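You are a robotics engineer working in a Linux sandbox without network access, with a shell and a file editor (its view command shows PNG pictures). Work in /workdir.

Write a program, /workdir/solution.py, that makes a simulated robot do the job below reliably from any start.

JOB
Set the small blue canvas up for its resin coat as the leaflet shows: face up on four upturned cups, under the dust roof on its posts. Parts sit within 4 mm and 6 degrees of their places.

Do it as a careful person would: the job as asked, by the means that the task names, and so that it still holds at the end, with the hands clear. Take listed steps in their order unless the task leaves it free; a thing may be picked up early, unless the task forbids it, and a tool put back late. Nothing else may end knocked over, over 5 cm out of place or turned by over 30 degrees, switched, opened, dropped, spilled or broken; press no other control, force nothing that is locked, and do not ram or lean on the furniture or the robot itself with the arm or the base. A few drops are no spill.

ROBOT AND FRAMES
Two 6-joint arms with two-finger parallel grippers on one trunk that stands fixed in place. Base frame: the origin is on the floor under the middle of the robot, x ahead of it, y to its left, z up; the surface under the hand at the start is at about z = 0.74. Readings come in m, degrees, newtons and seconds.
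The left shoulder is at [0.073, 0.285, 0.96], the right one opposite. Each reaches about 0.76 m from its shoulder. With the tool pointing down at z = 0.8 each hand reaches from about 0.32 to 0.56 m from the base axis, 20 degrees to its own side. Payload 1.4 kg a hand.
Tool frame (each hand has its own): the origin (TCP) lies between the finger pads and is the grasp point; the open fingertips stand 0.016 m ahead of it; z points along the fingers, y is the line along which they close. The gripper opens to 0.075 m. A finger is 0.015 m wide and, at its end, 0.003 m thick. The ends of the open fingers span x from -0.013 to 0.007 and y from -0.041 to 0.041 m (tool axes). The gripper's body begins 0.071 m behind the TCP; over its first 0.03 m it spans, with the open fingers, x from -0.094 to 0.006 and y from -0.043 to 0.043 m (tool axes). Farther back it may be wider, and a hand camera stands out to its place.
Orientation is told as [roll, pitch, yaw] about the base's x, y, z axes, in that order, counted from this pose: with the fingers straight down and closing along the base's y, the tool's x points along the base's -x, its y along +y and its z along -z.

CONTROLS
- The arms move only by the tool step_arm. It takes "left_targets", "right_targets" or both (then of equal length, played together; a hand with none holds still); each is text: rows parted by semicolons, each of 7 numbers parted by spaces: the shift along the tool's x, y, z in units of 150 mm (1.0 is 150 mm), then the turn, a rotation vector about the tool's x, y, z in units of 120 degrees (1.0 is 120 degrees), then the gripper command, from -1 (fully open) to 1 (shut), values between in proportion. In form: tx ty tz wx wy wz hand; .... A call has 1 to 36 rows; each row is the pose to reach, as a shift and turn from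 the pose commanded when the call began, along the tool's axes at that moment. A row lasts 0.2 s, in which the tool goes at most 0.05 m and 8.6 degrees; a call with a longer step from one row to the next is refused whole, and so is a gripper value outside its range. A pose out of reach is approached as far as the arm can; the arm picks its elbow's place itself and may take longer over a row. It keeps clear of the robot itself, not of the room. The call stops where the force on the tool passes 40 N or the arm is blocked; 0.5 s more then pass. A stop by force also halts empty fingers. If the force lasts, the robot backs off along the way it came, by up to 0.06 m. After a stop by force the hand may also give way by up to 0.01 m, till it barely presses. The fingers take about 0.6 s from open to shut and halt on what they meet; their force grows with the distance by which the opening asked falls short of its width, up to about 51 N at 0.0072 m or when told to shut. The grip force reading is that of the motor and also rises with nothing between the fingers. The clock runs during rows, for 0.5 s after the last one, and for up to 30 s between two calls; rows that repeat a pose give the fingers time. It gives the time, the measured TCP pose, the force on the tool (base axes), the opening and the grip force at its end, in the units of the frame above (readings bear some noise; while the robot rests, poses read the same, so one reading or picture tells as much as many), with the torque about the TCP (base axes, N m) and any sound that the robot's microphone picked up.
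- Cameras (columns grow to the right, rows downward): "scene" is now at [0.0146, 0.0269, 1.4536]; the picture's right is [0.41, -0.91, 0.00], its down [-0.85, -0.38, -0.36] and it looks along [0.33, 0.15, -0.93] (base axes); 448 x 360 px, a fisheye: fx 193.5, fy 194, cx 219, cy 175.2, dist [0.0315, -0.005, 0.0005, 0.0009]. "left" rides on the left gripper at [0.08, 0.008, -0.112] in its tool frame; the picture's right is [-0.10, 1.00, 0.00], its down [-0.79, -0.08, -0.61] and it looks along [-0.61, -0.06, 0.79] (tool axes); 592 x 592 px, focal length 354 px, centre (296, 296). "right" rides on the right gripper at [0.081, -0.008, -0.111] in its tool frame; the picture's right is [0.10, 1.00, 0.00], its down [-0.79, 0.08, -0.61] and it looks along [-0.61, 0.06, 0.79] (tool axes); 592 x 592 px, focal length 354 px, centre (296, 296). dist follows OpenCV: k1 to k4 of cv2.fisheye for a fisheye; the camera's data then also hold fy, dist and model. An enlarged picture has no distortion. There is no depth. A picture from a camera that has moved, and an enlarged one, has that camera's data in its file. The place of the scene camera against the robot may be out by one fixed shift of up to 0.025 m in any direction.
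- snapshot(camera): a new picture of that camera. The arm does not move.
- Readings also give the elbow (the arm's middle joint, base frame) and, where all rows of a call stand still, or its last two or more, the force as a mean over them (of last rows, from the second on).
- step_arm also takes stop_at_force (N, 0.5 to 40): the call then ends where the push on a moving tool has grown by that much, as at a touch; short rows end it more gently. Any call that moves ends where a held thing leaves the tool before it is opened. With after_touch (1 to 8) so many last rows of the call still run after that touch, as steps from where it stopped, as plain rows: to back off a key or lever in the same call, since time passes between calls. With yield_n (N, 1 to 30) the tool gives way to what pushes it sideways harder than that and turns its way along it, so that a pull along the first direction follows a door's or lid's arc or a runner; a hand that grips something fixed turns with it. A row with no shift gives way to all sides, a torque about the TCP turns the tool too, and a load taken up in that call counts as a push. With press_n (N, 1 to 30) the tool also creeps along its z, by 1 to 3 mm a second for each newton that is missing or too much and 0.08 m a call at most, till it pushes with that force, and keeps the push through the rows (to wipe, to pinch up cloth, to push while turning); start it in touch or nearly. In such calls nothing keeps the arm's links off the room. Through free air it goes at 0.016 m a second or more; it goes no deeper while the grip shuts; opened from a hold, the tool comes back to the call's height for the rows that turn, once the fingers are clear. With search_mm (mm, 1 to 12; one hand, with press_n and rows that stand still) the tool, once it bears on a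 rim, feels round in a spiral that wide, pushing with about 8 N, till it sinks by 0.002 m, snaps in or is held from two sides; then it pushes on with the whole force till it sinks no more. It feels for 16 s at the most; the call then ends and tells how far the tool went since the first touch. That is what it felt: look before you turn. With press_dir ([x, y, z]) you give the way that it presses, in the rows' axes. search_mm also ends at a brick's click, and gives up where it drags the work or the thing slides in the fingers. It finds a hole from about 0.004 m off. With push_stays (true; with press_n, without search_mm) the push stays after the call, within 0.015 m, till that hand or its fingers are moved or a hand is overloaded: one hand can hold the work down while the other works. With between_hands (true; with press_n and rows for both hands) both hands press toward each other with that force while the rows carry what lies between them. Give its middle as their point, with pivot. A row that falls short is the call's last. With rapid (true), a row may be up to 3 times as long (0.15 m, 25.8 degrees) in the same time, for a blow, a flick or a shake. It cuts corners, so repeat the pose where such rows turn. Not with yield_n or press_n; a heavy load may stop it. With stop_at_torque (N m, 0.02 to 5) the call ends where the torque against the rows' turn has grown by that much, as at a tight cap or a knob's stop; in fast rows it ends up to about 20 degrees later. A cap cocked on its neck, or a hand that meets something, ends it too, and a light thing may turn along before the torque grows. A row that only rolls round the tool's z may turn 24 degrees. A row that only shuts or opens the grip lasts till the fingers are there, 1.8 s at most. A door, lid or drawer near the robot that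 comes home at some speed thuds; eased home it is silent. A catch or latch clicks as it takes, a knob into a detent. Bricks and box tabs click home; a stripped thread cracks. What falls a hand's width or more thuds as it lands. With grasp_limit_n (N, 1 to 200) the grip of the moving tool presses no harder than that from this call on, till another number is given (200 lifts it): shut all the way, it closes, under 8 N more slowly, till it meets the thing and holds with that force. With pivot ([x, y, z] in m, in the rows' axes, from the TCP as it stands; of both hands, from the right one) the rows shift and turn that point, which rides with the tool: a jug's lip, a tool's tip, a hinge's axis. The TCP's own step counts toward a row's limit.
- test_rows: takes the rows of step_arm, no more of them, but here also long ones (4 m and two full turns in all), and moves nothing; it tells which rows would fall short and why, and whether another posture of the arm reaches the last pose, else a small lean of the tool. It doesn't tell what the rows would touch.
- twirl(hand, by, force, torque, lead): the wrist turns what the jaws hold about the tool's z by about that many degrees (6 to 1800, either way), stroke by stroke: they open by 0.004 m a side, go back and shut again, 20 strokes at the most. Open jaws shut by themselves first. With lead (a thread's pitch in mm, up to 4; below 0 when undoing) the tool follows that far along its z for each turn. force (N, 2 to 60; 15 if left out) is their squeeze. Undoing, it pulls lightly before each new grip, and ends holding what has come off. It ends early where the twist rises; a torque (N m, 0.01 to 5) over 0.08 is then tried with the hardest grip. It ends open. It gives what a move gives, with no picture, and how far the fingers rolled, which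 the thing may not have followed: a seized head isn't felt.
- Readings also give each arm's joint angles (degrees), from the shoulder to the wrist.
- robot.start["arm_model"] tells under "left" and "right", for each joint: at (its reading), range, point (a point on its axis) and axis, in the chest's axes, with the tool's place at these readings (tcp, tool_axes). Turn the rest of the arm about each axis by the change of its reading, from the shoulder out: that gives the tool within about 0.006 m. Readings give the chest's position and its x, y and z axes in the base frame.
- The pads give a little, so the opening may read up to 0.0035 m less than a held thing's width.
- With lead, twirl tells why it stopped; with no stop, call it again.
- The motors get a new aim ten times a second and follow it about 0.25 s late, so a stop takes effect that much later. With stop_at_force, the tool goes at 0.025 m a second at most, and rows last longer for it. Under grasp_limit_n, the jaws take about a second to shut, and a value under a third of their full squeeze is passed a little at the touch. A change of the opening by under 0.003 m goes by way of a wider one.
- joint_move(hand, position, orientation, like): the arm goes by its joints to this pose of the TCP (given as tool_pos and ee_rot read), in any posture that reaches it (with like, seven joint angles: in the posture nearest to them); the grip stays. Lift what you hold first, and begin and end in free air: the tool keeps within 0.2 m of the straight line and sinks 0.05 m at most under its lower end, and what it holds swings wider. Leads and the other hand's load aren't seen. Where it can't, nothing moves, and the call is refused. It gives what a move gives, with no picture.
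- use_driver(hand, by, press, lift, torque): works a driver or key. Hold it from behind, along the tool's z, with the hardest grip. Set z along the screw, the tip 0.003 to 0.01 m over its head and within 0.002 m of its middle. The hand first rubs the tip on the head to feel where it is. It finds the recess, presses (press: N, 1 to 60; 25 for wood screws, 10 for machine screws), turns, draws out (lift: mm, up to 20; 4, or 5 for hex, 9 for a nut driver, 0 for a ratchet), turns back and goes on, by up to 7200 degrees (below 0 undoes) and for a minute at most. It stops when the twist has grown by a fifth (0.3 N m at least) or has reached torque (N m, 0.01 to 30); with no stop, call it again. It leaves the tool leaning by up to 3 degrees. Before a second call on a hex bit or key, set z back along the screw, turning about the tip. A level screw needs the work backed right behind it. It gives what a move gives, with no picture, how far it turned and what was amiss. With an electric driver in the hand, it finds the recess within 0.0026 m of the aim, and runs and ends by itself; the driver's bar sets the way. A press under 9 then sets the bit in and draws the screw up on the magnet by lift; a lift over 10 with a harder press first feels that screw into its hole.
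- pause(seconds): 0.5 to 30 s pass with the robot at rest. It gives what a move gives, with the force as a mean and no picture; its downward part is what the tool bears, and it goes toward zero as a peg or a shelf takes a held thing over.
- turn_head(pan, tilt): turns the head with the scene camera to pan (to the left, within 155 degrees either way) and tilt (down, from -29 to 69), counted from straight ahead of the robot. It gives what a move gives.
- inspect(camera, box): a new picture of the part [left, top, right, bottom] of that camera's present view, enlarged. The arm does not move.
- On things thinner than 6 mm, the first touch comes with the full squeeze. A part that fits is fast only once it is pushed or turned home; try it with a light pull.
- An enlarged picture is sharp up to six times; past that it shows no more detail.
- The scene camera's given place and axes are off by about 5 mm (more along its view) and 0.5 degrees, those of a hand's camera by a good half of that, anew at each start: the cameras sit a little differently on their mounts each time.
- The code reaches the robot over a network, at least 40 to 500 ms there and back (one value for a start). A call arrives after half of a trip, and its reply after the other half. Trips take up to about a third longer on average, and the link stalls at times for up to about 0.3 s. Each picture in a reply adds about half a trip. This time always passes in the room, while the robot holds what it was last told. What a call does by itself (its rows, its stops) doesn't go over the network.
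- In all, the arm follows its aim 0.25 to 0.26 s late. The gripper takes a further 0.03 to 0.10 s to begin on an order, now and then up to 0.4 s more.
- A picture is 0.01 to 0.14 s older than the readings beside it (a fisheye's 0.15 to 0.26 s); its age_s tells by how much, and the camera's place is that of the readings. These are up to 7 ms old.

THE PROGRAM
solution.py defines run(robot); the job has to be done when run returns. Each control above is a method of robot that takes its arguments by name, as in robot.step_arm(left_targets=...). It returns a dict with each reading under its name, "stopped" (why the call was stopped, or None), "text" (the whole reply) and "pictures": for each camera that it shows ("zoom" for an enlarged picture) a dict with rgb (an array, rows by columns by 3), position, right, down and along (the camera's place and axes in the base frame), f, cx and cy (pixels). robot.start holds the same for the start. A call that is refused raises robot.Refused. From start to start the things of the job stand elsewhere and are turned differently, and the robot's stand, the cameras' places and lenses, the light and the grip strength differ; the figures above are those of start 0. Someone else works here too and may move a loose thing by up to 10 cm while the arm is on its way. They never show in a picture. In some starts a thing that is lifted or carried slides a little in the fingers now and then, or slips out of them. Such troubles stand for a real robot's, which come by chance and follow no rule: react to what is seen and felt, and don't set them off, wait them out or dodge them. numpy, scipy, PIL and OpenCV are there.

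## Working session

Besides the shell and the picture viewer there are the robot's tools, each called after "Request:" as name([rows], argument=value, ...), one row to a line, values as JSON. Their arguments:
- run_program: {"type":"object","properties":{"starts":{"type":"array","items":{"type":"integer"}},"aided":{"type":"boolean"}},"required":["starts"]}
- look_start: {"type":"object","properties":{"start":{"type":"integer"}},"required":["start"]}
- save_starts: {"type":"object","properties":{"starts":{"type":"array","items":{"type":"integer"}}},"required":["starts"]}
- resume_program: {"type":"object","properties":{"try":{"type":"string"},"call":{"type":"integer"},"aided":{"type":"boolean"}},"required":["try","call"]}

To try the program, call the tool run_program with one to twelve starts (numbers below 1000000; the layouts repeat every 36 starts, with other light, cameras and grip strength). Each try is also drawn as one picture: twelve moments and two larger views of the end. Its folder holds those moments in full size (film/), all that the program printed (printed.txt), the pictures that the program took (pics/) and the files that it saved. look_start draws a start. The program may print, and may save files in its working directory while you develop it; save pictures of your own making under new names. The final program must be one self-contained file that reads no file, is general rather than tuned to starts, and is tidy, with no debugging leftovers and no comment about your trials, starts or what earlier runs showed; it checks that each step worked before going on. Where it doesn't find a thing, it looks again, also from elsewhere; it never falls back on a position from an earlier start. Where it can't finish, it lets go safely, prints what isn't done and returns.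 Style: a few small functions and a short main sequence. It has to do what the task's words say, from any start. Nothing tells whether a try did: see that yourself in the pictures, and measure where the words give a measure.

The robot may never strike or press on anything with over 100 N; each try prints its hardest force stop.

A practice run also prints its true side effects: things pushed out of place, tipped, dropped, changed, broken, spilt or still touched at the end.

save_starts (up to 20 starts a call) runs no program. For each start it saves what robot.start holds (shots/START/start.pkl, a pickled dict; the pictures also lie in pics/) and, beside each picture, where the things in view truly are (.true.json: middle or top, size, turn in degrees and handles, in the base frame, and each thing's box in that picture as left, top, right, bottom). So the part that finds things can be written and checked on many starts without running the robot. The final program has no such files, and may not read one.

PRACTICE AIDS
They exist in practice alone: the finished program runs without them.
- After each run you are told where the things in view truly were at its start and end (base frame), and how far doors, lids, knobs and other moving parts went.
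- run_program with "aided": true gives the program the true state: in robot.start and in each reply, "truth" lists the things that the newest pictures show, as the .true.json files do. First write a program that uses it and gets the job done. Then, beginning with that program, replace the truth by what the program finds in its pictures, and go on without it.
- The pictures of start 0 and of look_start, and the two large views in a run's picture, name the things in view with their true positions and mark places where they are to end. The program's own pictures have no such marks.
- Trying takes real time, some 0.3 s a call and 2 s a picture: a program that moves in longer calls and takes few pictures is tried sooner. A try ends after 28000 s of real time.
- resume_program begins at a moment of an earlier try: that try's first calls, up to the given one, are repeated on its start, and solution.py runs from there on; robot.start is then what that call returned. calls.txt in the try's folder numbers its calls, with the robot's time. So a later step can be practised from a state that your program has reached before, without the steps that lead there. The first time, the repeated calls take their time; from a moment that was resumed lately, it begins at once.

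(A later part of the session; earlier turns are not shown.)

View /workdir/runs/057_start29/film.png

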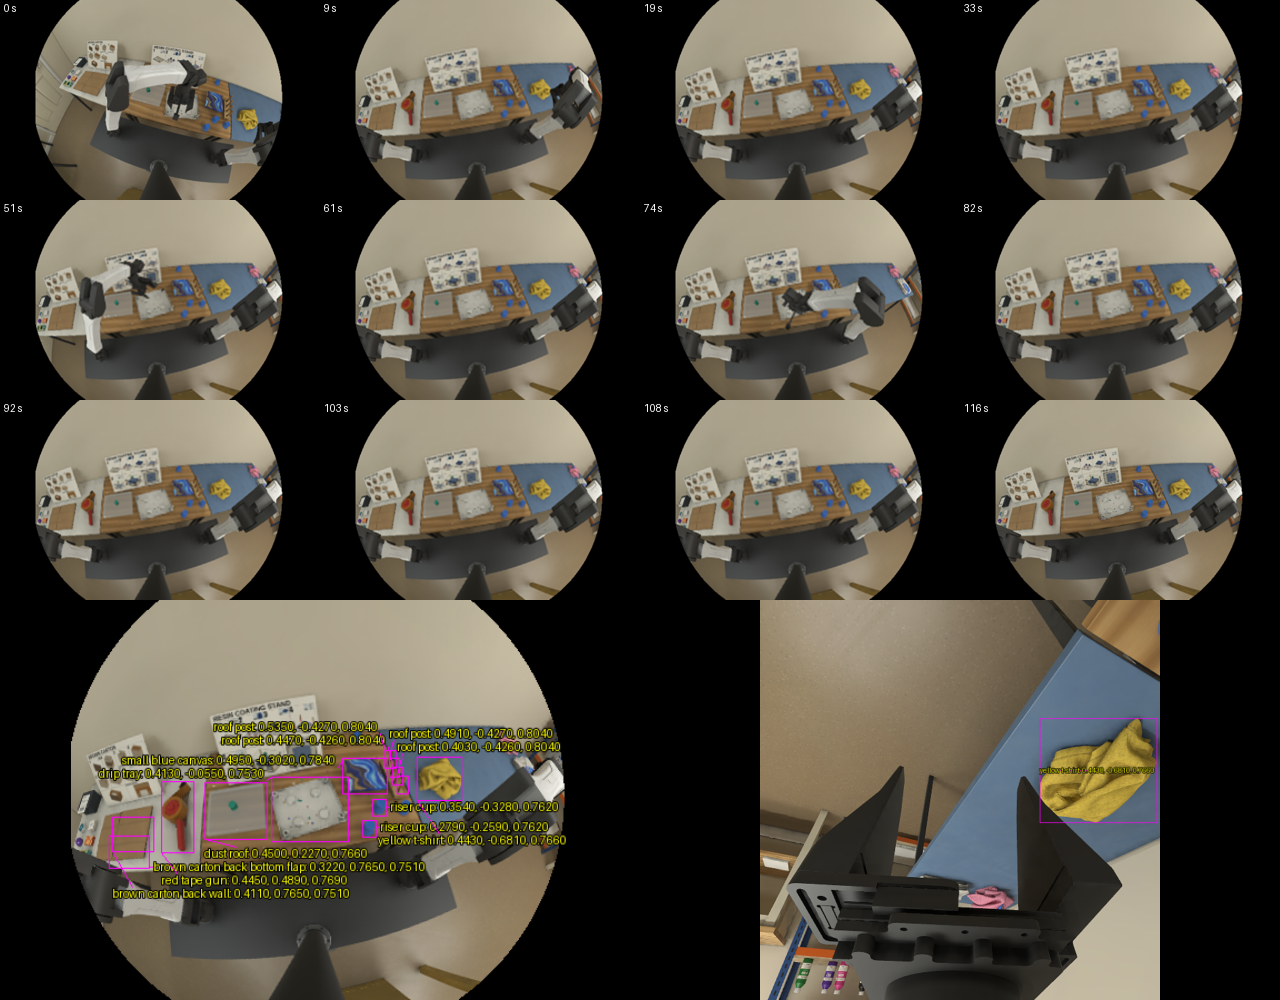

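View /workdir/runs/057_start24/film.png

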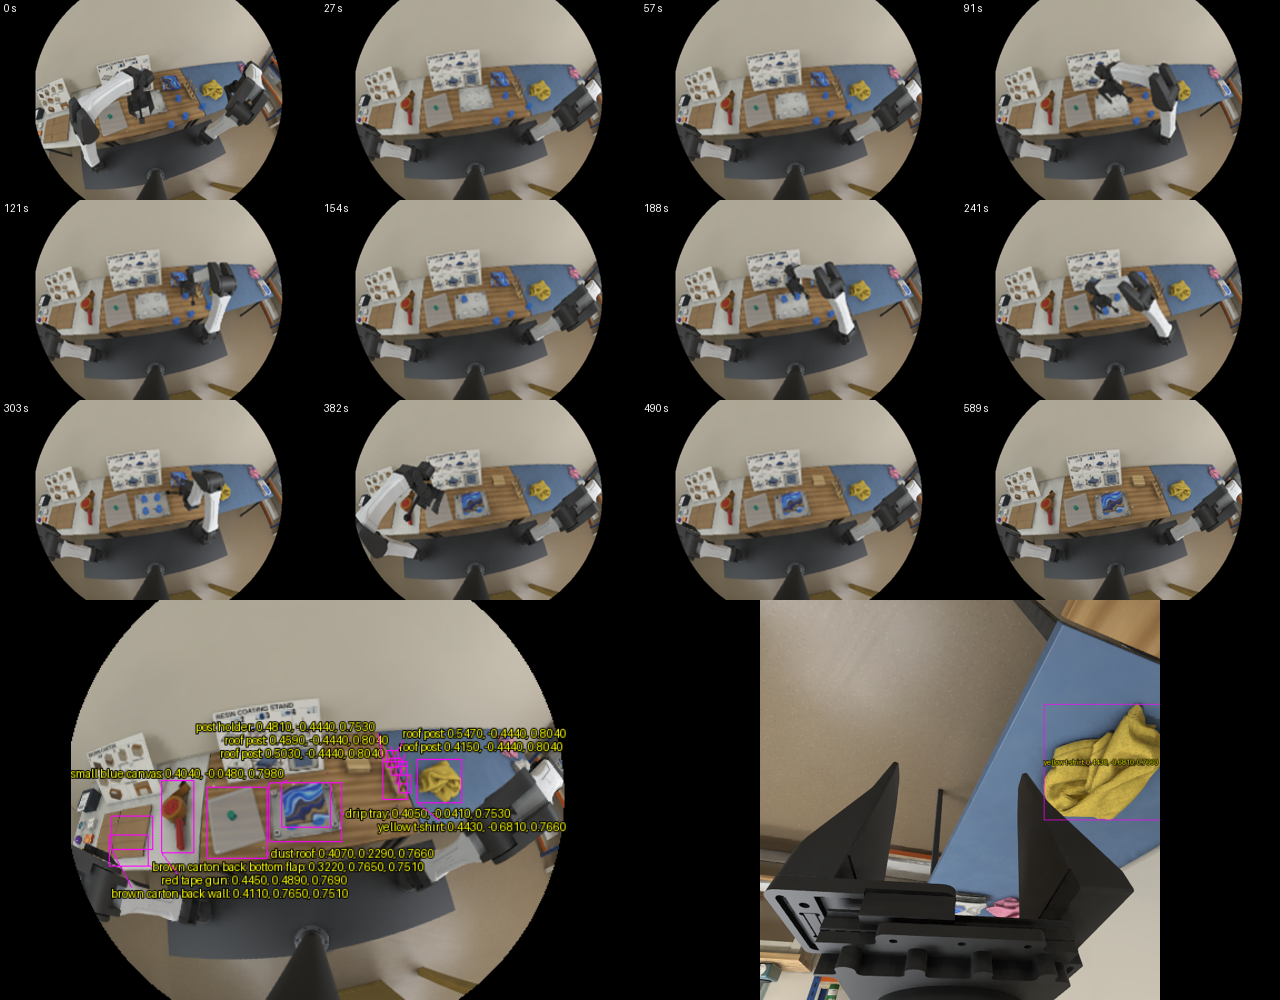

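```bash
cd /workdir; cat lay.py; cat /tmp/far.py; cat mkresume.py; cat src/dev.py; tail -3 dump.txt; cat dump.py
```

```text
from lib import *
def truth(n):
    out=[]
    for f in glob.glob(f'/workdir/shots/{n}/pics/*.true.json'):
        d=json.load(open(f)); d=d if isinstance(d,list) else d.get('things',d.get('truth'))
        out+=d
    for run in sorted(glob.glob('/workdir/runs/*_start*')):
        if int(run.split('start')[1])%36==n and glob.glob(run+'/truth0.pkl'): out+=pickle.load(open(run+'/truth0.pkl','rb')); break
    u=[]
    for t in out:
        if not any(x['name']==t['name'] and norm(np.subtract(x['centre'],t['centre']))<.01 for x in u): u.append(t)
    return u
def layout(n):
    P=[]
    for t in truth(n):
        nm=t['name'].split()[-1]
        if t['name'] in('drip tray','riser cup','small blue canvas','dust roof','roof post','coating leaflet'):
            z=TABLE+{'canvas':BLOCK_TOP,'post':FLOOR}.get(nm,0)
            P.append(Part(nm,shift(*t['centre'][:2],z)@turn('z',t['yaw'] if nm not in('cup','post') else 0)))
    g=lambda nm:[p for p in P if p.name==nm]
    if g('canvas'): P.append(Part('block',g('canvas')[0].at@shift(z=-BLOCK_TOP)))
    if len(g('post'))==4: P.append(Part('holder',shift(*np.mean([p.at[:2,3] for p in g('post')],0),TABLE)@turn('z',90)))
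    return P
class FakeArm(Arm):
    def __init__(s,b,side):
        s.bench,s.side=b,side; s.error=np.zeros(9); s.local=pose(); s.held=None; s.rest=s.aim=np.array([75.*SIDES[side],-2,100,74,0,0])
        k=-SIDES[side]; s.mount=campose(dict(position=[.08,-.008*k,-.112],right=[.1*k,1,0],down=[-.79,.08*k,-.61],along=[-.61,.06*k,.79])); s.calibrated=True
    def joints(s): return s.aim
    def width(s): return .04
def fake(n):
    b=Bench.__new__(Bench); b.parts=layout(n); b.arms={s:FakeArm(b,s) for s in SIDES}; return b
if __name__=='__main__':
    for n in range(24):
        b=fake(n); f=lambda p:f"({p.at[0,3]*100:.0f},{p.at[1,3]*100:.0f}"+(f"|{yaw(p.at):.0f})" if p.period else ")")
        print(n,*[nm[:4]+''.join(f(p) for p in b.all(nm)) for nm in('tray','canvas','holder','roof','leaflet','cup')])
import sys; sys.path.insert(0,'/workdir')
from jit2 import *
def rep(tag,b):
    p=plan(b)[0]; a=b.arms['right']; c=b.the('canvas')
    d=norm(p.at[:2,3]-a.error[6:8]-[.06,-.3]); t=time.time()
    s,g=top_pinch(a,p); s2,*h=top_drag(a,p)
    print(tag,'reach',round(d,3),'gap',round(gap(p,c)*1000),'strain',round(s,1),'drag',round(s2,1),*([(h[1]*1000).round(),round(180-lean(h[0])),a.solve(h[0]).round(),'after',round(top_pinch(a,p,pose(h[1])@p.at,b.goal(p))[0],1)] if h else []),round(time.time()-t,1))
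for n in (6,8,11,14): rep(f'L{n}',copy.deepcopy(B[n][0]))
for s in (56,35,32,179,134,126,59,158,11,174): rep(f'J{s}',sample_bench(s))
"""mkresume.py RUN CALL [snippet]: solution.py that resumes after CALL with the state just before call CALL+1."""
import sys,pickle,base64,subprocess
run,call=sys.argv[1],int(sys.argv[2])
with open(f'runs/{run}/states.pkl','rb') as f:
    while True:
        try: n,st=pickle.load(f)
        except EOFError: break
        if n==call+1: break
body=open(sys.argv[3]).read() if len(sys.argv)>3 else 'def run(robot):\n    work(*restore(robot))\n'
open('/tmp/res.py','w').write(f"STATE={base64.b64encode(pickle.dumps(st))!r}\nCALL0={call}\n"+body)
subprocess.run(['./build.sh','src/dev.py','/tmp/res.py'])


# ======== development logging (not part of the final program)
import pickle, sys, os, time, traceback
np.set_printoptions(precision=1, suppress=True, linewidth=200)
MM = np.array([1000, 1000, 1000, 1, 1, 1])
_log = open('log.txt', 'w'); _S = dict(n=0, call=0, truth=[], bench=None)
def log(*a):
    b = _S['bench']
    print(f"[{_S['call']} {b.now['time_s'] if b else 0:.0f}s]", *a, file=_log, flush=True)
def brief(at): return f"{(at[:3,3]*1000).round(1)} yaw {yaw(at):.1f} lean {lean(at):.1f}"
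def _err(part, at, t):
    b = _S['bench']; tr = [x for x in _S['truth'] if x['name'] == 'drip tray']
    if tr: _S['tray'] = tr[0]
    if not b.all('tray') or 'tray' not in _S or not t['size']: return ''
    return 1000 * (apply(at, [0, 0, t['size'][2] / 2]) - apply(b.the('tray').at, [0, 0, .013]) - t['centre'] + _S['tray']['centre'])
_fit0 = Fit.__init__
def _fit(self, view, shape, guess, spread, before=None):
    _fit0(self, view, shape, guess, spread, before); views = [view]
    fr = sys._getframe(1); names = []; part = None
    while fr and len(names) < 4:
        names += [fr.f_code.co_name] * (fr.f_code.co_name not in ('fit', '<genexpr>', 'fit_held', 'fit_views', '<listcomp>')); part = part or fr.f_locals.get('part'); fr = fr.f_back
    if 'seek' in names or names[0] == 'examine' or (names[0] == 'find_held' and 'holds' in sys._getframe(4 + (sys._getframe(4).f_code.co_name == '<listcomp>')).f_locals): return
    if names[0] == 'update' and (self.hidden or (self.share > .5 and apart(self.at, guess) < .002)): return
    _S['n'] += 1; nm = getattr(part, 'name', '')
    t = [x for x in _S['truth'] if nm and x['name'].split()[-1] == nm]
    t = min(t, key=lambda x: norm(np.array(x['centre'][:2]) - self.at[:2, 3])) if t else None
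    log(f"  fit{_S['n']} {names[1]}/{names[0]} {nm} sh {self.share:.2f} n {self.count} {brief(self.at)} d {((self.at-guess)[:3,3]*1000).round(1)}",
        f"T {[round(c*1000) for c in t['centre']]} {t['yaw']} {t['tilt']} E {_err(part, self.at, t)}" if t else '')
    ims = []
    for v in views:
        e = shape((inv(self.at) @ v.at)[:3, 3])
        if not len(e): continue
        px = v.pixels(apply(self.at, e[:, :3])); ok = sample(v.free, px[None])[0] > 0
        img = np.ascontiguousarray(v.rgb, np.uint8).copy()
        cv2.drawContours(img, cv2.findContours(v.free, cv2.RETR_LIST, cv2.CHAIN_APPROX_SIMPLE)[0], -1, (255, 255, 0), 1)
        for p in px[ok]: cv2.circle(img, (int(p[0] * 16), int(p[1] * 16)), 12, (255, 0, 0), -1, cv2.LINE_AA, 4)
        ims.append(np.pad(img, ((0, max(0, 592 - img.shape[0])), (0, 0), (0, 0)))[:592])
    if ims: cv2.imwrite(f"fit{_S['n']:03d}.jpg", np.hstack(ims)[..., ::-1], [cv2.IMWRITE_JPEG_QUALITY, 90])
    b = _S['bench']
    with open('fits.pkl', 'ab') as f:
        pickle.dump(dict(n=_S['n'], name=nm, by=names, guess=guess, spread=spread, at=self.at, share=self.share, truth=_S['truth'],
                     parts=[(p.name, p.at, p is part) for p in b.parts] if b else [],
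                     views=[(cv2.imencode('.png', np.dstack([np.uint8(v.rgb), v.free]))[1], v.at, v.f, v.centre) for v in views]), f)
Fit.__init__ = _fit
_call0 = Bench.call
def _call(self, control, **k):
    _S['bench'] = self; _S['call'] += 1
    r = _call0(self, control, **k)
    if r.get('truth') and r.get('pictures'): _S['truth'] = r['truth']
    if hasattr(self, 'arms') and self.parts:
        with open('states.pkl', 'ab') as f:
            pickle.dump((_S['call'], dict(head=self.head, fisheye={**self.fisheye, 'rgb': None},
                parts=[{k: v for k, v in vars(p).items() if k not in ('edges', 'body', 'period', 'warmth', 'last_view')} for p in self.parts],
                arms={s: {**{k: v for k, v in vars(a).items() if k not in ('bench', 'lens')}, 'held': self.parts.index(a.held) if a.held else None} for s, a in self.arms.items()})), f)
    if r.get('stopped'): log('STOPPED', control, r['stopped'])
    snd = [l for l in r['text'].splitlines() if 'sound' in l.lower() or 'heard' in l.lower()]
    if snd: log('SOUND', snd)
    return r
Bench.call = _call
def _trouble(self, *a):
    Exception.__init__(self, *a); log('TROUBLE', *a)
Trouble.__init__ = _trouble
_learn0 = Arm.learn
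def _learn(self, s):
    _learn0(self, s); log('  learn', self.side, 'err', self.error * ([1] * 6 + [1000] * 3))
Arm.learn = _learn
_play0 = Arm.play
def _play(self, path, *a, **k):
    try: _play0(self, path, *a, **k)
    finally:
        n = self.bench.now; t = self.tool(); c = self.frames(self.aim)[-1]
        log(f" {sys._getframe(2).f_code.co_name}/{sys._getframe(1).f_code.co_name} {self.side[0]} n{len(path)}", t[:3, 3] * 1000, 'lag', (t - c)[:3, 3] * 1000, 'q', self.joints().round(0).astype(int),
            f"w {self.width()*1000:.1f} g {n[self.side+'_finger_force']} F", n[self.side + '_force'])
Arm.play = _play
_move0 = move
def move(bench, part, *a):
    log('==', part.name, brief(part.at), '->', brief(bench.goal(part)))
    return _move0(bench, part, *a)
_survey0 = Bench.survey
def _survey(self, *a):
    _survey0(self, *a); pickle.dump(_S['truth'], open('truth0.pkl', 'wb'))
Bench.survey = _survey
def restore(robot):
    import base64
    st = pickle.loads(base64.b64decode(STATE)); b = Bench.__new__(Bench); b.robot = robot; b.knocks = 0; b.now = robot.pause(seconds=.5); _S['call'] = CALL0 + 1
    b.head, b.fisheye, b.parts, b.arms = st['head'], {**st['fisheye'], 'rgb': np.zeros((360, 448, 3))}, [], {}
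    LENS = {s: robot.snapshot(camera=s)['pictures'][s] for s in ('left', 'right', 'scene')}; robot.start['pictures'] = LENS; _S['call'] += 3
    for d in st['parts']:
        b.parts.append(Part(d['name'])); vars(b.parts[-1]).update(d)
    for s, d in st['arms'].items():
        a = b.arms[s] = Arm.__new__(Arm); vars(a).update(d); a.bench = b; a.lens = LENS[s]; a.held = None if d['held'] is None else b.parts[d['held']]
    _S['bench'] = b
    for p in b.parts: p.last_view = View(dict(rgb=np.random.randint(0, 255, (560, 1240, 3)), f=1, cx=0, cy=0), pose())
    return b, [p for name in STEPS for p in sorted(b.all(name), key=lambda p: -apart(b.goal(p), links('right', np.zeros(6))[0]))]

_held0 = find_held
def find_held(arm, *a):
    f = _held0(arm, *a); d = to_vector(inv(arm.tool() @ arm.taken) @ f.at) * MM
    if norm(d[:3]) > 6 or norm(d[3:]) > 5: log(f"   SLID {arm.held.name} sh {f.share:.2f} n {f.count} stray {f.stray:.0f}", brief(f.at), d)
    return f
_ex0 = Bench.examine
def _examine(self, part):
    was = brief(part.at); _sv = self.settle_on
    def settle(p, fits, e):
        f = fits[0]; t = [x for x in _S['truth'] if x['name'].split()[-1] == p.name]
        t = min(t, key=lambda x: norm(np.array(x['centre'][:2]) - p.corners(f.at).mean(0)[:2])) if t else None
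        log('  EXAMINE', p.name, f'sh {f.share:.2f}', brief(f.at), f"T {t['tilt']} E {_err(p, f.at, t)}" if t else '')
        return _sv(p, fits, e)
    self.settle_on = settle
    try: _ex0(self, part)
    finally: del self.settle_on
Bench.examine = _examine
   roof post (0.59, -0.381, 0.804) [0.012, 0.012, 0.12] -87.0  
   roof post (0.633, -0.379, 0.804) [0.012, 0.012, 0.12] -87.0  
   small blue canvas (0.556, -0.245, 0.784) [0.15, 0.15, 0.018] -90.0  
import json,glob,pickle,sys
for s in range(24):
    th={}
    for c in ['scene','left','right']:
        for t in json.load(open(f'shots/{s}/pics/000_{c}.true.json'))['things']:
            th[(t['name'],tuple(t.get('centre',t.get('top',[]))))]=t
    d=pickle.load(open(f'shots/{s}/start.pkl','rb'))
    print('==',s,d['left_tool_pos'],d['right_tool_pos'],d['head pan, tilt'],d['chest position'])
    for (n,c),t in sorted(th.items()):
        print('  ',n,c,t.get('size'),t.get('yaw'),t.get('tilt') or '',t.get('handles',''))
```

```bash
cd /workdir; sed -n '225,346p' runs/057_start24/calls.txt | awk '{printf "%s:%s:%s  ", $1,$2,substr($4,1,5)} END{print ""}'; ls runs/057_start24/pics | grep -v json | tail -125 | tr '\n' ' '; cat lib.py; cat mont.py
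```

```text
225:420.7:inspe  226:420.9:inspe  227:425.8:inspe  228:426.1:inspe  229:426.6:inspe  230:426.9:inspe  231:427.6:inspe  232:433.7:step_  233:433.8:snaps  234:439.3:step_  235:440.3:inspe  236:440.4:inspe  237:440.6:inspe  238:440.7:inspe  239:440.9:inspe  240:441.1:inspe  241:441.5:inspe  242:441.8:inspe  243:442.6:inspe  244:448.7:step_  245:449.0:snaps  246:454.4:step_  247:455.4:inspe  248:455.5:inspe  249:455.7:inspe  250:455.8:inspe  251:456.0:inspe  252:456.3:inspe  253:461.2:inspe  254:461.5:inspe  255:462.0:inspe  256:462.3:inspe  257:463.1:inspe  258:469.3:step_  259:469.4:snaps  260:474.9:step_  261:475.7:inspe  262:475.9:inspe  263:476.0:inspe  264:476.2:inspe  265:476.4:inspe  266:476.6:inspe  267:477.0:inspe  268:477.3:inspe  269:478.1:inspe  270:484.3:step_  271:484.4:snaps  272:489.9:step_  273:490.7:inspe  274:490.9:inspe  275:491.0:inspe  276:491.2:inspe  277:491.4:inspe  278:491.5:inspe  279:491.9:inspe  280:492.2:inspe  281:493.0:inspe  282:499.1:step_  283:499.2:snaps  284:504.7:step_  285:505.6:inspe  286:505.8:inspe  287:505.9:inspe  288:506.1:inspe  289:506.3:inspe  290:506.5:inspe  291:506.9:inspe  292:507.3:inspe  293:508.1:inspe  294:514.3:step_  295:514.4:snaps  296:519.9:step_  297:520.9:inspe  298:521.1:inspe  299:521.2:inspe  300:521.4:inspe  301:521.6:inspe  302:521.8:inspe  303:526.8:inspe  304:527.1:inspe  305:527.5:inspe  306:527.9:inspe  307:528.8:inspe  308:535.4:step_  309:535.5:snaps  310:541.0:step_  311:542.0:inspe  312:542.1:inspe  313:542.4:inspe  314:542.5:inspe  315:542.8:inspe  316:543.1:inspe  317:543.6:inspe  318:544.0:inspe  319:544.8:inspe  320:551.1:step_  321:551.2:snaps  322:557.0:step_  323:558.0:inspe  324:558.2:inspe  325:558.3:inspe  326:558.4:inspe  327:558.7:inspe  328:559.0:inspe  329:564.7:inspe  330:565.0:inspe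  331:565.4:inspe  332:565.8:inspe  333:566.5:inspe  334:572.9:step_  335:573.0:snaps  336:578.7:step_  337:580.2:inspe  338:580.3:inspe  339:580.5:inspe  340:580.6:inspe  341:580.9:inspe  342:581.1:inspe  343:587.4:inspe  344:587.7:inspe  345:588.3:inspe  346:588.6:inspe  
223_right.png 224_zoom.png 230_zoom.png 231_zoom.png 232_zoom.png 233_zoom.png 234_zoom.png 235_zoom.png 236_zoom.png 237_zoom.png 238_zoom.png 239_zoom.png 240_zoom.png 241_zoom.png 244_left.png 247_left.png 251_zoom.png 256_zoom.png 257_zoom.png 258_zoom.png 259_zoom.png 260_zoom.png 261_zoom.png 262_zoom.png 263_zoom.png 264_zoom.png 265_zoom.png 266_zoom.png 269_left.png 271_zoom.png 272_zoom.png 273_zoom.png 274_zoom.png 275_zoom.png 276_zoom.png 277_zoom.png 278_zoom.png 279_zoom.png 281_left.png 283_zoom.png 284_zoom.png 285_zoom.png 286_zoom.png 287_zoom.png 288_zoom.png 289_zoom.png 291_zoom.png 292_zoom.png 293_zoom.png 294_zoom.png 296_left.png 298_zoom.png 299_zoom.png 300_zoom.png 301_zoom.png 302_zoom.png 303_zoom.png 304_zoom.png 305_zoom.png 306_zoom.png 308_left.png 311_zoom.png 312_zoom.png 313_zoom.png 314_zoom.png 315_zoom.png 316_zoom.png 317_zoom.png 318_zoom.png 319_zoom.png 321_left.png 323_zoom.png 324_zoom.png 325_zoom.png 326_zoom.png 327_zoom.png 328_zoom.png 329_zoom.png 330_zoom.png 331_zoom.png 333_left.png 336_zoom.png 337_zoom.png 338_zoom.png 339_zoom.png 340_zoom.png 341_zoom.png 342_zoom.png 343_zoom.png 344_zoom.png 345_zoom.png 346_zoom.png 348_left.png 350_zoom.png 351_zoom.png 352_zoom.png 353_zoom.png 354_zoom.png 355_zoom.png 356_zoom.png 357_zoom.png 358_zoom.png 361_left.png 363_zoom.png 364_zoom.png 365_zoom.png 366_zoom.png 367_zoom.png 368_zoom.png 369_zoom.png 370_zoom.png 371_zoom.png 372_zoom.png 373_zoom.png 375_left.png 377_zoom.png 379_zoom.png 380_zoom.png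 381_zoom.png 382_zoom.png 383_zoom.png 384_zoom.png 385_zoom.png 386_zoom.png 387_zoom.png import glob,pickle,sys,json,time
for f in sorted(glob.glob('/workdir/src/[1-9]*.py'))+['/workdir/src/dbg.py']: exec(compile(open(f).read(),f,'exec'))
from mont import mont
np.set_printoptions(precision=2,suppress=True,linewidth=200)
MM=np.array([1000,1000,1000,1,1,1])
import sys
from PIL import Image
def mont(files,out='/workdir/pics/m.png',cols=3,scale=1):
    ims=[Image.open(f).convert('RGB') if isinstance(f,str) else Image.fromarray(f) for f in files]
    ims=[i.resize((int(i.width*scale),int(i.height*scale)),Image.LANCZOS) for i in ims]
    w=max(i.width for i in ims);h=max(i.height for i in ims)
    cols=min(cols,len(ims))
    W=Image.new('RGB',(w*cols,h*((len(ims)+cols-1)//cols)))
    for k,i in enumerate(ims): W.paste(i,(w*(k%cols),h*(k//cols)))
    W.save(out)
if __name__=='__main__':
    mont(sys.argv[3:],cols=int(sys.argv[1]),scale=float(sys.argv[2]))
```

```bash
cd /workdir; cat src/20_vision.py src/30_shapes.py
```

```text
# ---------------------------------------------------------------- fitting outlines to pictures
# An edge point is a row of: place, tangent, outward direction, and the change of
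# (brightness, warmth, greenness) on crossing it outward; no change given means any change.


class View:
    """A pinhole picture, its camera's pose and the pixels that the robot does not cover."""

    def __init__(self, picture, at):
        self.rgb, self.at, self.f = picture["rgb"], at, picture["f"]
        self.centre = np.array([picture["cx"], picture["cy"]]) - .5
        self.smooth = cv2.GaussianBlur(self.rgb.astype(np.float32), (0, 0), .9)
        r, g, b = cv2.split(np.log(self.smooth + 12))
        self.tone = cv2.merge([(r + g + b) / 3, r - b, g - r])
        self.free = np.zeros(r.shape, np.uint8)
        self.free[3:-3, 3:-3] = 1
        self.doubt = np.zeros((6, 0))  # the spread of the tray's pose between this view and the one fitted before

    def pixels(self, points):
        local = apply(inv(self.at), points)
        return self.centre + self.f * local[..., :2] / np.maximum(local[..., 2:], .005)

    def cover(self, points):
        hull = cv2.convexHull(self.pixels(points).astype(np.int32))
        cv2.fillConvexPoly(self.free, hull, 0)

    def changed_since(self, earlier):
        """A copy in which all is covered that looks as it did in an earlier view."""
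        view, change = copy.copy(self), cv2.blur(self.tone - earlier.tone, (3, 3))
        changed = norm(change - np.median(change, (0, 1)), axis=2) > .12
        view.free = self.free & cv2.dilate(cv2.erode(np.uint8(changed), np.ones((3, 3))), np.ones((21, 21)))
        return view


def sample(image, pixels):
    return cv2.remap(image, np.float32(pixels), None, cv2.INTER_LINEAR, borderMode=cv2.BORDER_REPLICATE)


def crossings(view, edges, at, reach):
    """Along each visible point's normal: edge strength, the point's motion with the pose, and colour."""
    points, axes = apply(at, edges[:, :3]), at[:3, :3]
    seen = sample(view.free, view.pixels(points)[None])[0] > 0 if len(points) else []
    if np.sum(seen) < 8:
        return np.zeros((0, 2 * reach + 1)), np.zeros((0, 6)), np.zeros((0, 2 * reach + 5, 3))
    edges, points = edges[seen], points[seen]
    pixels = view.pixels(points)
    rates = np.stack([view.pixels(points + 1e-5 * axis) - pixels for axis in axes.T], 1) / 1e-5
    normal = np.einsum("na,nap->np", edges[:, 3:6], rates)[:, ::-1] * [1, -1]
    pull = np.einsum("nap,np->na", rates, normal)
    scale = (np.sign(np.sum(pull * edges[:, 6:9], 1)) / (norm(normal, axis=1) + 1e-9))[:, None]
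    normal, pull = normal * scale, pull * scale
    across = pixels[:, None] + normal[:, None] * np.arange(-reach - 2, reach + 3)[:, None]
    tones = sample(view.tone, across)
    change, expected = tones[:, 4:] - tones[:, :-4], edges[:, 9:]
    size = np.sum(expected ** 2, 1)[:, None]
    strength = np.where(size > 0, np.einsum("nkc,nc->nk", change, expected) / (size + 1e-9),
                        norm(change, axis=2) / .15)
    return strength, np.c_[pull, np.radians(np.cross(edges[:, :3], pull))], sample(view.smooth, across)


def search(view, edges, at, spread):
    """The move within spread (a 6 x n root of a covariance) that lays most points on edges."""
    rates = crossings(view, edges, at, 1)[1]
    mean, cov = np.zeros(spread.shape[1]), np.eye(spread.shape[1]) * 1.5
    if not len(rates):
        return mean
    rates = rates @ spread
    reach = int(np.clip(3.5 * np.quantile(norm(rates, axis=1), .9), 8, 160))
    strength = np.maximum(crossings(view, edges, at, reach)[0], 0)
    strength /= np.maximum(ndimage.maximum_filter1d(strength, 11), 1)
    draws = np.random.default_rng(0).standard_normal((3000, len(mean)))
    for _ in range(9):
        moves = mean + draws @ np.linalg.cholesky(cov).T
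        offsets = moves @ rates.T
        width = max(1., .3 * np.median(offsets.std(0)))
        soft = ndimage.gaussian_filter1d(ndimage.maximum_filter1d(strength, int(2 * width) | 1), width / 2)
        soft[:, [0, -1]] = 0
        index = np.clip(np.rint(offsets).astype(int) + reach, 0, 2 * reach)
        score = soft[np.arange(len(rates)), index].mean(1) - .004 * np.sum(moves ** 2, 1)
        best = moves[np.argsort(-score)[:60]]
        mean, cov = best.mean(0), np.atleast_2d(np.cov(best.T)) + .1 * cov
    return best[0]


def nearest_edges(strength, colours, reach):
    """Per point: the offset of the likeliest edge in pixels, and its strength up to 1."""
    left, mid, right = strength[:, :-2], strength[:, 1:-1], strength[:, 2:]
    peak = np.where((mid >= left) & (mid >= right) & (mid > .25), np.minimum(mid, 1), 0)
    offset, rows = np.arange(1 - reach, reach), np.arange(len(peak))
    best = np.argmax(peak * np.exp(-(offset / reach) ** 2 * 2), 1)
    steps = [colours[rows, best + i + 3] - colours[rows, best + i + 1] for i in range(3)]
    left, mid, right = (np.sum(step * steps[1], 1) for step in steps)
    fine = np.clip((right - left) / np.maximum(2 * (2 * mid - left - right), 1e-6), -1.2, 1.2)
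    return np.where(peak[rows, best] > 0, offset[best] + fine, reach), peak[rows, best]


class Fit:
    """A shape fitted to a view: its pose, that pose's spread, the share of its edges found here and before."""

    def __init__(self, view, shape, guess, spread, before=None):
        spread = np.diag(spread) if np.ndim(spread) == 1 else spread
        move = search(view, shape((inv(guess) @ view.at)[:3, 3]), guess, spread)
        for reach in (9, 6, 4, 3, 3):
            at = guess @ from_vector(spread @ move)
            strength, rates, colours = crossings(view, shape((inv(at) @ view.at)[:3, 3]), at, reach)
            offset, weight = nearest_edges(strength, colours, reach)
            rates = rates @ spread
            wanted = offset + rates @ move
            for _ in range(4):
                trust = weight / (1 + ((wanted - rates @ move) / (reach / 3)) ** 2) ** 2
                information = rates.T * trust @ rates + np.eye(len(move))
                move = np.linalg.solve(information, rates.T @ (trust * wanted))
        self.at = guess @ from_vector(spread @ move)
        self.spread = spread @ inv(np.linalg.cholesky(information)).T
        self.count = np.sum((weight > 0) & (abs(wanted - rates @ move) < 1.5)) + (before.count if before else 0)
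        self.visible = len(weight) + (before.visible if before else 0)
        self.stray = move @ move + (before.stray if before else 0)
        self.share, self.hidden = self.count / max(self.visible, 20), self.visible < 20

    def merit(self):
        return self.share - 5 / (self.count + 1)


def edge_maps(view, change, warmth, blur):
    """For 16 directions: where an edge of that kind, with that warmth inside it, is near."""
    maps = []
    for angle in np.arange(16) * np.pi / 8:
        outer, inner = (cv2.warpAffine(view.tone, np.array([[1, 0, -d * np.cos(angle)], [0, 1, -d * np.sin(angle)]]),
                                       view.free.shape[::-1], borderMode=cv2.BORDER_REPLICATE) for d in (1.5, -1.5))
        step = outer - inner
        strength = step @ change / (change @ change) if any(change) else norm(step, axis=2) / .15
        maps.append(strength * (warmth[0] < inner[..., 1]) * (inner[..., 1] < warmth[1]) * view.free)
    maps = np.float32(np.clip(maps, 0, 1) * (maps > .9 * np.max(maps, 0)))
    return np.array([cv2.blur(cv2.dilate(m, np.ones((blur, blur))), (3, 3)) for m in maps])


def candidates(view, shape, warmth, places, turns, count):
    """The likeliest poses of a shape among a grid of places and a list of turns."""
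    maps, best, best_turn = {}, np.zeros(places.shape[:2]), np.zeros(places.shape[:2], int)
    for (k, turned), strip in itertools.product(enumerate(turns), np.array_split(range(len(places)), 4)):
        edges = shape(apply(inv(turned), view.at[:3, 3] - places[strip].mean((0, 1))))
        edges = edges[np.linspace(0, len(edges) - 1, 56).astype(int)]
        points = places[strip][:, :, None] + apply(turned, edges[:, :3])
        pixels = view.pixels(points)
        along, out = (view.pixels(points + .001 * edges[:, i:i + 3] @ turned[:3, :3].T) - pixels for i in (3, 6))
        flip = np.sign(along[..., 1] * out[..., 0] - along[..., 0] * out[..., 1])
        sector = np.rint(np.arctan2(-along[..., 0] * flip, along[..., 1] * flip) * 8 / np.pi).astype(int) % 16
        u, v = np.moveaxis(np.clip(pixels + .5, 0, np.array(view.free.shape[::-1]) - 1).astype(int), -1, 0)
        score = 0
        for i, change in enumerate(edges[:, 9:]):
            if tuple(change) not in maps:
                maps[tuple(change)] = edge_maps(view, change, warmth, 7)
            score = score + maps[tuple(change)][sector[..., i], v[..., i], u[..., i]]
        best_turn[strip] = np.where(score > best[strip], k, best_turn[strip])
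        best[strip] = np.maximum(score, best[strip])
    poses = []
    for _ in range(count):
        i, j = np.unravel_index(best.argmax(), best.shape)
        poses.append(pose(places[i, j]) @ turns[best_turn[i, j]])
        best[norm(places - places[i, j], axis=2) < .03] = 0
    return poses


# ---------------------------------------------------------------- the parts' shapes
# A part's frame lies in the middle of its foot, z upward.

WARMER, COLDER, BRIGHTER, DARKER, REDDER, ANY = np.array(
    [[0, .25, 0], [0, -.2, 0], [.2, 0, 0], [-.1, 0, 0], [0, 0, -.3], [0, 0, 0]])


def ring(radius, z, change, half=(0, 0), centre=(0, 0), gap=.004):
    """Edge points of a level circle or, with half sides, of a rounded rectangle."""
    count = int(np.clip(1.6 * radius / gap, 0 if any(half) else 6, 12))
    rows = []
    for k, (sx, sy) in enumerate([(1, 1), (-1, 1), (-1, -1), (1, -1)]):
        corner, following = np.multiply(half, (sx, sy)), np.multiply(half, (-sy, sx))
        steps = int(norm(following - corner) / gap + .1)
        rows += [[*corner, k + (i + .5) / count] for i in range(count)]
        rows += [[*(corner + (following - corner) * (i + .5) / steps), k + 1] for i in range(steps)]
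    x, y, quarter = np.array(rows).T
    c, s, o = np.cos(quarter * np.pi / 2), np.sin(quarter * np.pi / 2), np.zeros(len(x))
    return np.c_[centre[0] + x + radius * c, centre[1] + y + radius * s, o + z,
                 -s, c, o, c, s, o, np.tile(change, (len(x), 1))]


def outline(eye, profile, change, sides=0, ends=(True, True), **where):
    """Silhouette, seen from eye, of the convex solid through rings that are given as (radius, z)."""
    widest = max(profile)[0]
    base = ring(widest, 0, change, **where)
    rings = [base[:, :3] + base[:, 6:9] * (radius - widest) + [0, 0, z] for radius, z in profile]
    facing = [np.sum(np.cross(base[:, 3:6], upper - lower) * (eye - lower), 1) > 0
              for lower, upper in zip(rings, rings[1:])]
    facing = [eye[2] < profile[0][1]] + facing + [eye[2] > profile[-1][1]]
    parts = [np.c_[points, base[:, 3:]][below != above] for points, below, above in zip(rings, facing, facing[1:])]
    parts = parts[not ends[0]:len(parts) - (not ends[1])]
    if sides:
        low, high = max(zip(profile, profile[1:]), key=lambda pair: pair[1][1] - pair[0][1])
        middle = np.r_[where.get("centre", (0, 0)), low[1]]
        slope, away = (high[0] - low[0]) / (high[1] - low[1]), eye - middle
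        cosine = (low[0] + slope * away[2]) / (norm(away[:2]) + 1e-9)
        for sign in (1, -1) if abs(cosine) < 1 else ():
            angle = np.arctan2(away[1], away[0]) + sign * np.arccos(cosine)
            out = np.array([np.cos(angle), np.sin(angle), 0])
            up = out * slope + [0, 0, 1]
            parts.append([np.r_[middle + out * low[0] + up * (high[1] - low[1]) * (i + .5) / sides,
                                up, out, change] for i in range(sides)])
    return np.vstack(parts)


CORNERS = np.array([(1, 1), (-1, 1), (-1, -1), (1, -1)])
PADS, SOCKETS = CORNERS * .05, CORNERS * (.105, .085)
SLOTS = [(0, y) for y in (-.066, -.022, .022, .066)]
TABLE, FLOOR, SOCKET_DEPTH, SOCKET_TOP, BLOCK_TOP = .74, .004, .022, .026, .035
CUP_HEIGHT, CANVAS_HALF, CANVAS_THICK, POST_LENGTH, SKIRT = .045, .075, .018, .12, .02
LEAFLET_FACE = shift(y=-.094) @ turn("x", 62)
FINGER = np.array([[7.3, 1.9, 13.2], [7.1, 6.6, -12.6], [6.9, 23, -51.2],
                   [-5.1, .3, 16.5], [-18.4, .3, 1.8], [-28.2, .3, -14]]) / 1000


def tray_edges(eye):
    return np.vstack([outline(eye, [(.0117, FLOOR), (.0117, .014)], WARMER, half=(.113, .093))]
                     + [ring(.00635, SOCKET_TOP, BRIGHTER, centre=c) for c in SOCKETS]
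                     + [ring(.01155, SOCKET_TOP, DARKER, centre=c) for c in SOCKETS]
                     + [ring(.0202, .008, DARKER, centre=c) for c in PADS])


def cup_edges(eye):
    return outline(eye, [(.0255, 0), (.0189, CUP_HEIGHT)], WARMER, sides=6, gap=.003)


def canvas_edges(eye):
    return np.vstack([outline(eye, [(.002, .0005), (.002, .0175)], change, half=(.073, .073), gap=gap)
                      for change, gap in [(WARMER, .004), (ANY, .006)]])


def post_edges(eye):
    profile = [(.004, 0), (.006, .0025), (.006, .1175), (.004, POST_LENGTH)]
    edges = np.vstack([outline(eye, profile, change, sides=24, gap=.0012) for change in (COLDER, ANY)])
    if norm(eye - [0, 0, POST_LENGTH]) < .13:  # in the fingers little of its top end shows, and that in shadow
        top = edges[:, 2] > .117
        edges[top, 9:] = 2 * BRIGHTER
        edges = np.repeat(edges, 1 + 2 * top, 0)
    return edges


def lying_post_edges(eye):
    """On wood only the shadows along its sides set it off."""
    return outline(eye, [(.005, .001), (.005, POST_LENGTH - .001)], .8 * DARKER + .4 * COLDER, sides=24, gap=.0012)


def holder_edges(eye):
    return np.vstack([ring(.001, .026, DARKER, half=(.021, .085))]
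                     + [ring(.0068, .026, BRIGHTER, centre=c) for c in SLOTS])


def full_holder_edges(eye):
    return np.vstack([ring(.001, .026, ANY, half=(.021, .085))] + [
        outline(eye, [(.006, .026), (.006, .122)], ANY, sides=16, ends=(False, True), centre=c) for c in SLOTS])


def roof_edges(eye):
    knob = [outline(eye, [(.0142, .04), (.0142, .051)], REDDER, sides=3, ends=(False, True), gap=.001),
            outline(eye, [(.0135, .022), (.0135, .03)], REDDER, ends=(True, False), gap=.001)]
    return np.vstack(knob + [outline(eye, [(.0063, 0), (.0063, .0215)], change, half=(.113, .093), gap=gap)
                             for change, gap in [(WARMER, .012), (ANY, .005)]])


def leaflet_edges(_):
    edges = ring(.001, 0, DARKER * 1.5, half=(.209, .147), centre=(0, .148), gap=.008)
    axes = LEAFLET_FACE[:3, :3].T
    return np.c_[apply(LEAFLET_FACE, edges[:, :3]), edges[:, 3:6] @ axes, edges[:, 6:9] @ axes, edges[:, 9:]]


def finger_edges(width):
    rows = []
    for side in (1, -1):
        p = (FINGER + [0, width / 2, 0]) * [1, side, 1]
        rows += [np.r_[p[0] - [0, side * .001, 0], 0, 1, 0, 1, 0, 1, .3, 0, 0]] * 3
        rows += [np.r_[p[i] + (p[i + 1] - p[i]) * t, p[i + 1] - p[i], 0, side * out, 0, .3, 0, 0]
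                 for i, out in [(0, 1), (1, 1), (3, -1), (4, -1)] for t in np.linspace(.08, .92, 12)]
    return np.array(rows)


def face_of(view, at, half):
    """The pattern in the plane of the canvas's face, by millimetres, up to half of them each way."""
    x, y = np.mgrid[-half:half + 1, -half:half + 1] / 1000
    pixels = view.pixels(apply(at, np.stack([x, y, 0 * x + CANVAS_THICK], -1)))
    tone = sample(view.tone, pixels)
    return (tone - cv2.blur(tone, (15, 15))) * sample(view.free, pixels)[..., None]


def by_painting(view, painting, at, reach=30):
    """The canvas's pose, shifted to where its painting shows, and how well that matches, up to 1."""
    seen = face_of(view, at, len(painting) // 2 + reach)
    match = np.max([cv2.matchTemplate(seen, np.rot90(painting, k), cv2.TM_CCOEFF_NORMED) for k in range(4)], 0)
    return at @ shift(*(np.array(np.unravel_index(match.argmax(), match.shape)) - reach) / 1000), match.max()


def solid(half_x, half_y, low, high, rounding=0, at=np.eye(4)):
    """An upright box with rounded corners: its middle's pose, half sizes and corner radius."""
    return at @ shift(z=(low + high) / 2), np.array([half_x, half_y, (high - low) / 2]), rounding


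def rod(radius, low, high, centre=(0, 0)):
    return solid(radius, radius, low, high, radius, shift(*centre))


def distance(points, solids):
    """Each point's distance from the nearest solid, negative inside."""
    flat = np.float32(np.reshape(points, (-1, 3)).T)
    least = np.ones_like(flat[0])
    for at, half, rounding in solids:
        back, core = np.float32(inv(at)), np.float32(half - [rounding, rounding, 0])
        x, y, z = abs(back[:3, :3] @ flat + back[:3, 3:]) - core[:, None]
        least = np.minimum(least, beyond(beyond(x, y) - np.float32(rounding), z))
    return least.reshape(np.shape(points)[:-1])


def beyond(a, b):
    """The signed distance from a corner, given those from its two sides."""
    return np.sqrt(np.maximum(a, 0) ** 2 + np.maximum(b, 0) ** 2) + np.minimum(np.maximum(a, b), 0)


# name: edges, solids, turn that leaves it looking the same, range of its colour's warmth
KINDS = {
    "tray": (tray_edges, [solid(.125, .105, 0, .014, .012)] + [rod(.012, 0, SOCKET_TOP, c) for c in SOCKETS],
             180, (-.3, .6)),
    "cup": (cup_edges, [rod(.0255, 0, .015), rod(.0235, .015, .03), rod(.021, .03, CUP_HEIGHT)], 0, (-2, -.1)),
    "canvas": (canvas_edges, [solid(CANVAS_HALF, CANVAS_HALF, 0, CANVAS_THICK)], 90, (-3, .5)),
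    "block": (None, [solid(.05, .05, 0, BLOCK_TOP)], 90, None),
    "holder": (holder_edges, [solid(.022, .086, 0, .026)], 180, (.35, 1.2)),
    "full holder": (full_holder_edges, [solid(.022, .086, 0, .026)], 180, (.35, 1.2)),
    "post": (post_edges, [rod(.006, 0, POST_LENGTH)], 0, (.5, 1.3)),
    "roof": (roof_edges, [solid(.119, .099, 0, .022), rod(.014, .022, .052)], 180, (-.3, .65)),
    "leaflet": (leaflet_edges, [solid(.21, .149, -.06, 0, at=LEAFLET_FACE @ shift(y=.149)),
                                solid(.2, .085, 0, .03)], 360, (-.3, .6)),
}


class Part:
    """A thing on the table, with its pose as last seen."""

    def __init__(self, name, at=None):
        self.name, self.at = name, at
        self.home = at  # where it was found
        self.place = self.stop = None  # where it belongs and where it is taken next, in the tray's frame
        self.touched = self.lost = self.done = False
        self.tries = 0
        self.painting = None  # the canvas's face as first seen
        self.last_view = None  # the last overview in which it was found
        self.edges, self.body, self.period, self.warmth = KINDS[name]

    def solids(self, at=None):
        return [((self.at if at is None else at) @ own, half, rounding) for own, half, rounding in self.body]

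    def corners(self, at=None):
        signs = np.array(list(itertools.product((1, -1), repeat=3)))
        return np.vstack([apply(own, signs * half) for own, half, _ in self.solids(at)])

    def shell(self):
        """Points spread over its body, in its own frame."""
        points = []
        for own, half, rounding in self.body:
            grid = np.array(list(itertools.product(*[np.linspace(-h, h, int(h / .012) + 2) for h in half])))
            if rounding == half[0]:
                grid[:, :2] /= np.maximum(norm(grid[:, :2], axis=1, keepdims=True) / rounding, 1)
            points.append(apply(own, grid[(grid[:, 2] < half[2]) | (half[2] > .02)]))
        return np.vstack(points)

    def edges_at(self, at):
        return lying_post_edges if self.name == "post" and lean(at) > 70 else self.edges

    def unhidden(self, at, others):
        """Its shape at that pose, less the edge points that other parts hide."""
        solids = [s for other in others if other is not self for s in other.solids()]

        def shape(eye):
            edges = self.edges_at(at)(eye)
            rays = eye - edges[:, :3]
            steps = np.arange(.004, .2, .004)[:, None, None] * rays / norm(rays, axis=1)[:, None]
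            return edges[distance(apply(at, edges[:, :3] + steps), solids).min(0) > .001]
        return shape


    def fit(self, view, at, spread, others, before=None):
        """Fits it near that pose; the canvas also by its painting, as its outline may be taken for the tray's."""
        fit = Fit(view, self.unhidden(at, others), at, spread, before)
        if self.painting is not None:
            at, match = by_painting(view, self.painting, fit.at)
            fit = Fit(view, self.unhidden(at, others), at, [.001, .001, 0, 0, 0, 1])
            fit.share += match / 3
        return fit
```

```bash
cd /workdir; sed -n '160,225p' runs/057_start24/calls.txt | awk '{printf "%s:%s:%s  ", $1,$2,substr($4,1,5)} END{print ""}'; ls runs/057_start24/pics | grep -v json | awk -F_ '$1>=170 && $1<=226' | tr '\n' ' '; cd runs/057_start24/pics; python3 /workdir/mont.py 4 .7 224_zoom.png 233_zoom.png 234_zoom.png 235_zoom.png 236_zoom.png 237_zoom.png 238_zoom.png 239_zoom.png 240_zoom.png 241_zoom.png 251_zoom.png 260_zoom.png
```

```text
160:287.5:step_  161:290.5:step_  162:295.5:step_  163:295.6:inspe  164:295.7:inspe  165:295.9:inspe  166:296.0:inspe  167:296.3:inspe  168:296.6:inspe  169:297.0:inspe  170:297.3:inspe  171:297.9:inspe  172:298.1:inspe  173:303.5:step_  174:303.6:inspe  175:307.6:step_  176:311.7:step_  177:317.1:step_  178:319.4:step_  179:323.5:step_  180:329.2:step_  181:332.1:step_  182:332.3:snaps  183:332.5:inspe  184:334.8:pause  185:337.8:step_  186:340.2:step_  187:343.0:step_  188:343.1:snaps  189:343.3:inspe  190:348.7:step_  191:348.8:snaps  192:349.1:inspe  193:352.6:step_  194:359.1:step_  195:362.3:step_  196:366.8:step_  197:366.9:inspe  198:367.1:inspe  199:367.2:inspe  200:367.3:inspe  201:367.6:inspe  202:367.9:inspe  203:372.8:inspe  204:373.1:inspe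  205:373.5:inspe  206:373.8:inspe  207:376.8:inspe  208:377.1:inspe  209:382.0:step_  210:382.1:snaps  211:386.6:step_  212:395.2:step_  213:395.3:snaps  214:399.7:step_  215:408.3:step_  216:408.4:inspe  217:410.7:pause  218:412.1:step_  219:415.1:step_  220:419.8:step_  221:419.9:inspe  222:420.2:inspe  223:420.3:inspe  224:420.5:inspe  225:420.7:inspe  
170_zoom.png 173_right.png 175_right.png 182_right.png 183_zoom.png 185_right.png 186_zoom.png 192_zoom.png 193_zoom.png 194_zoom.png 195_zoom.png 196_zoom.png 197_zoom.png 198_zoom.png 199_zoom.png 200_zoom.png 201_zoom.png 204_zoom.png 213_right.png 214_zoom.png 220_right.png 221_zoom.png 223_right.png 224_zoom.png 
```

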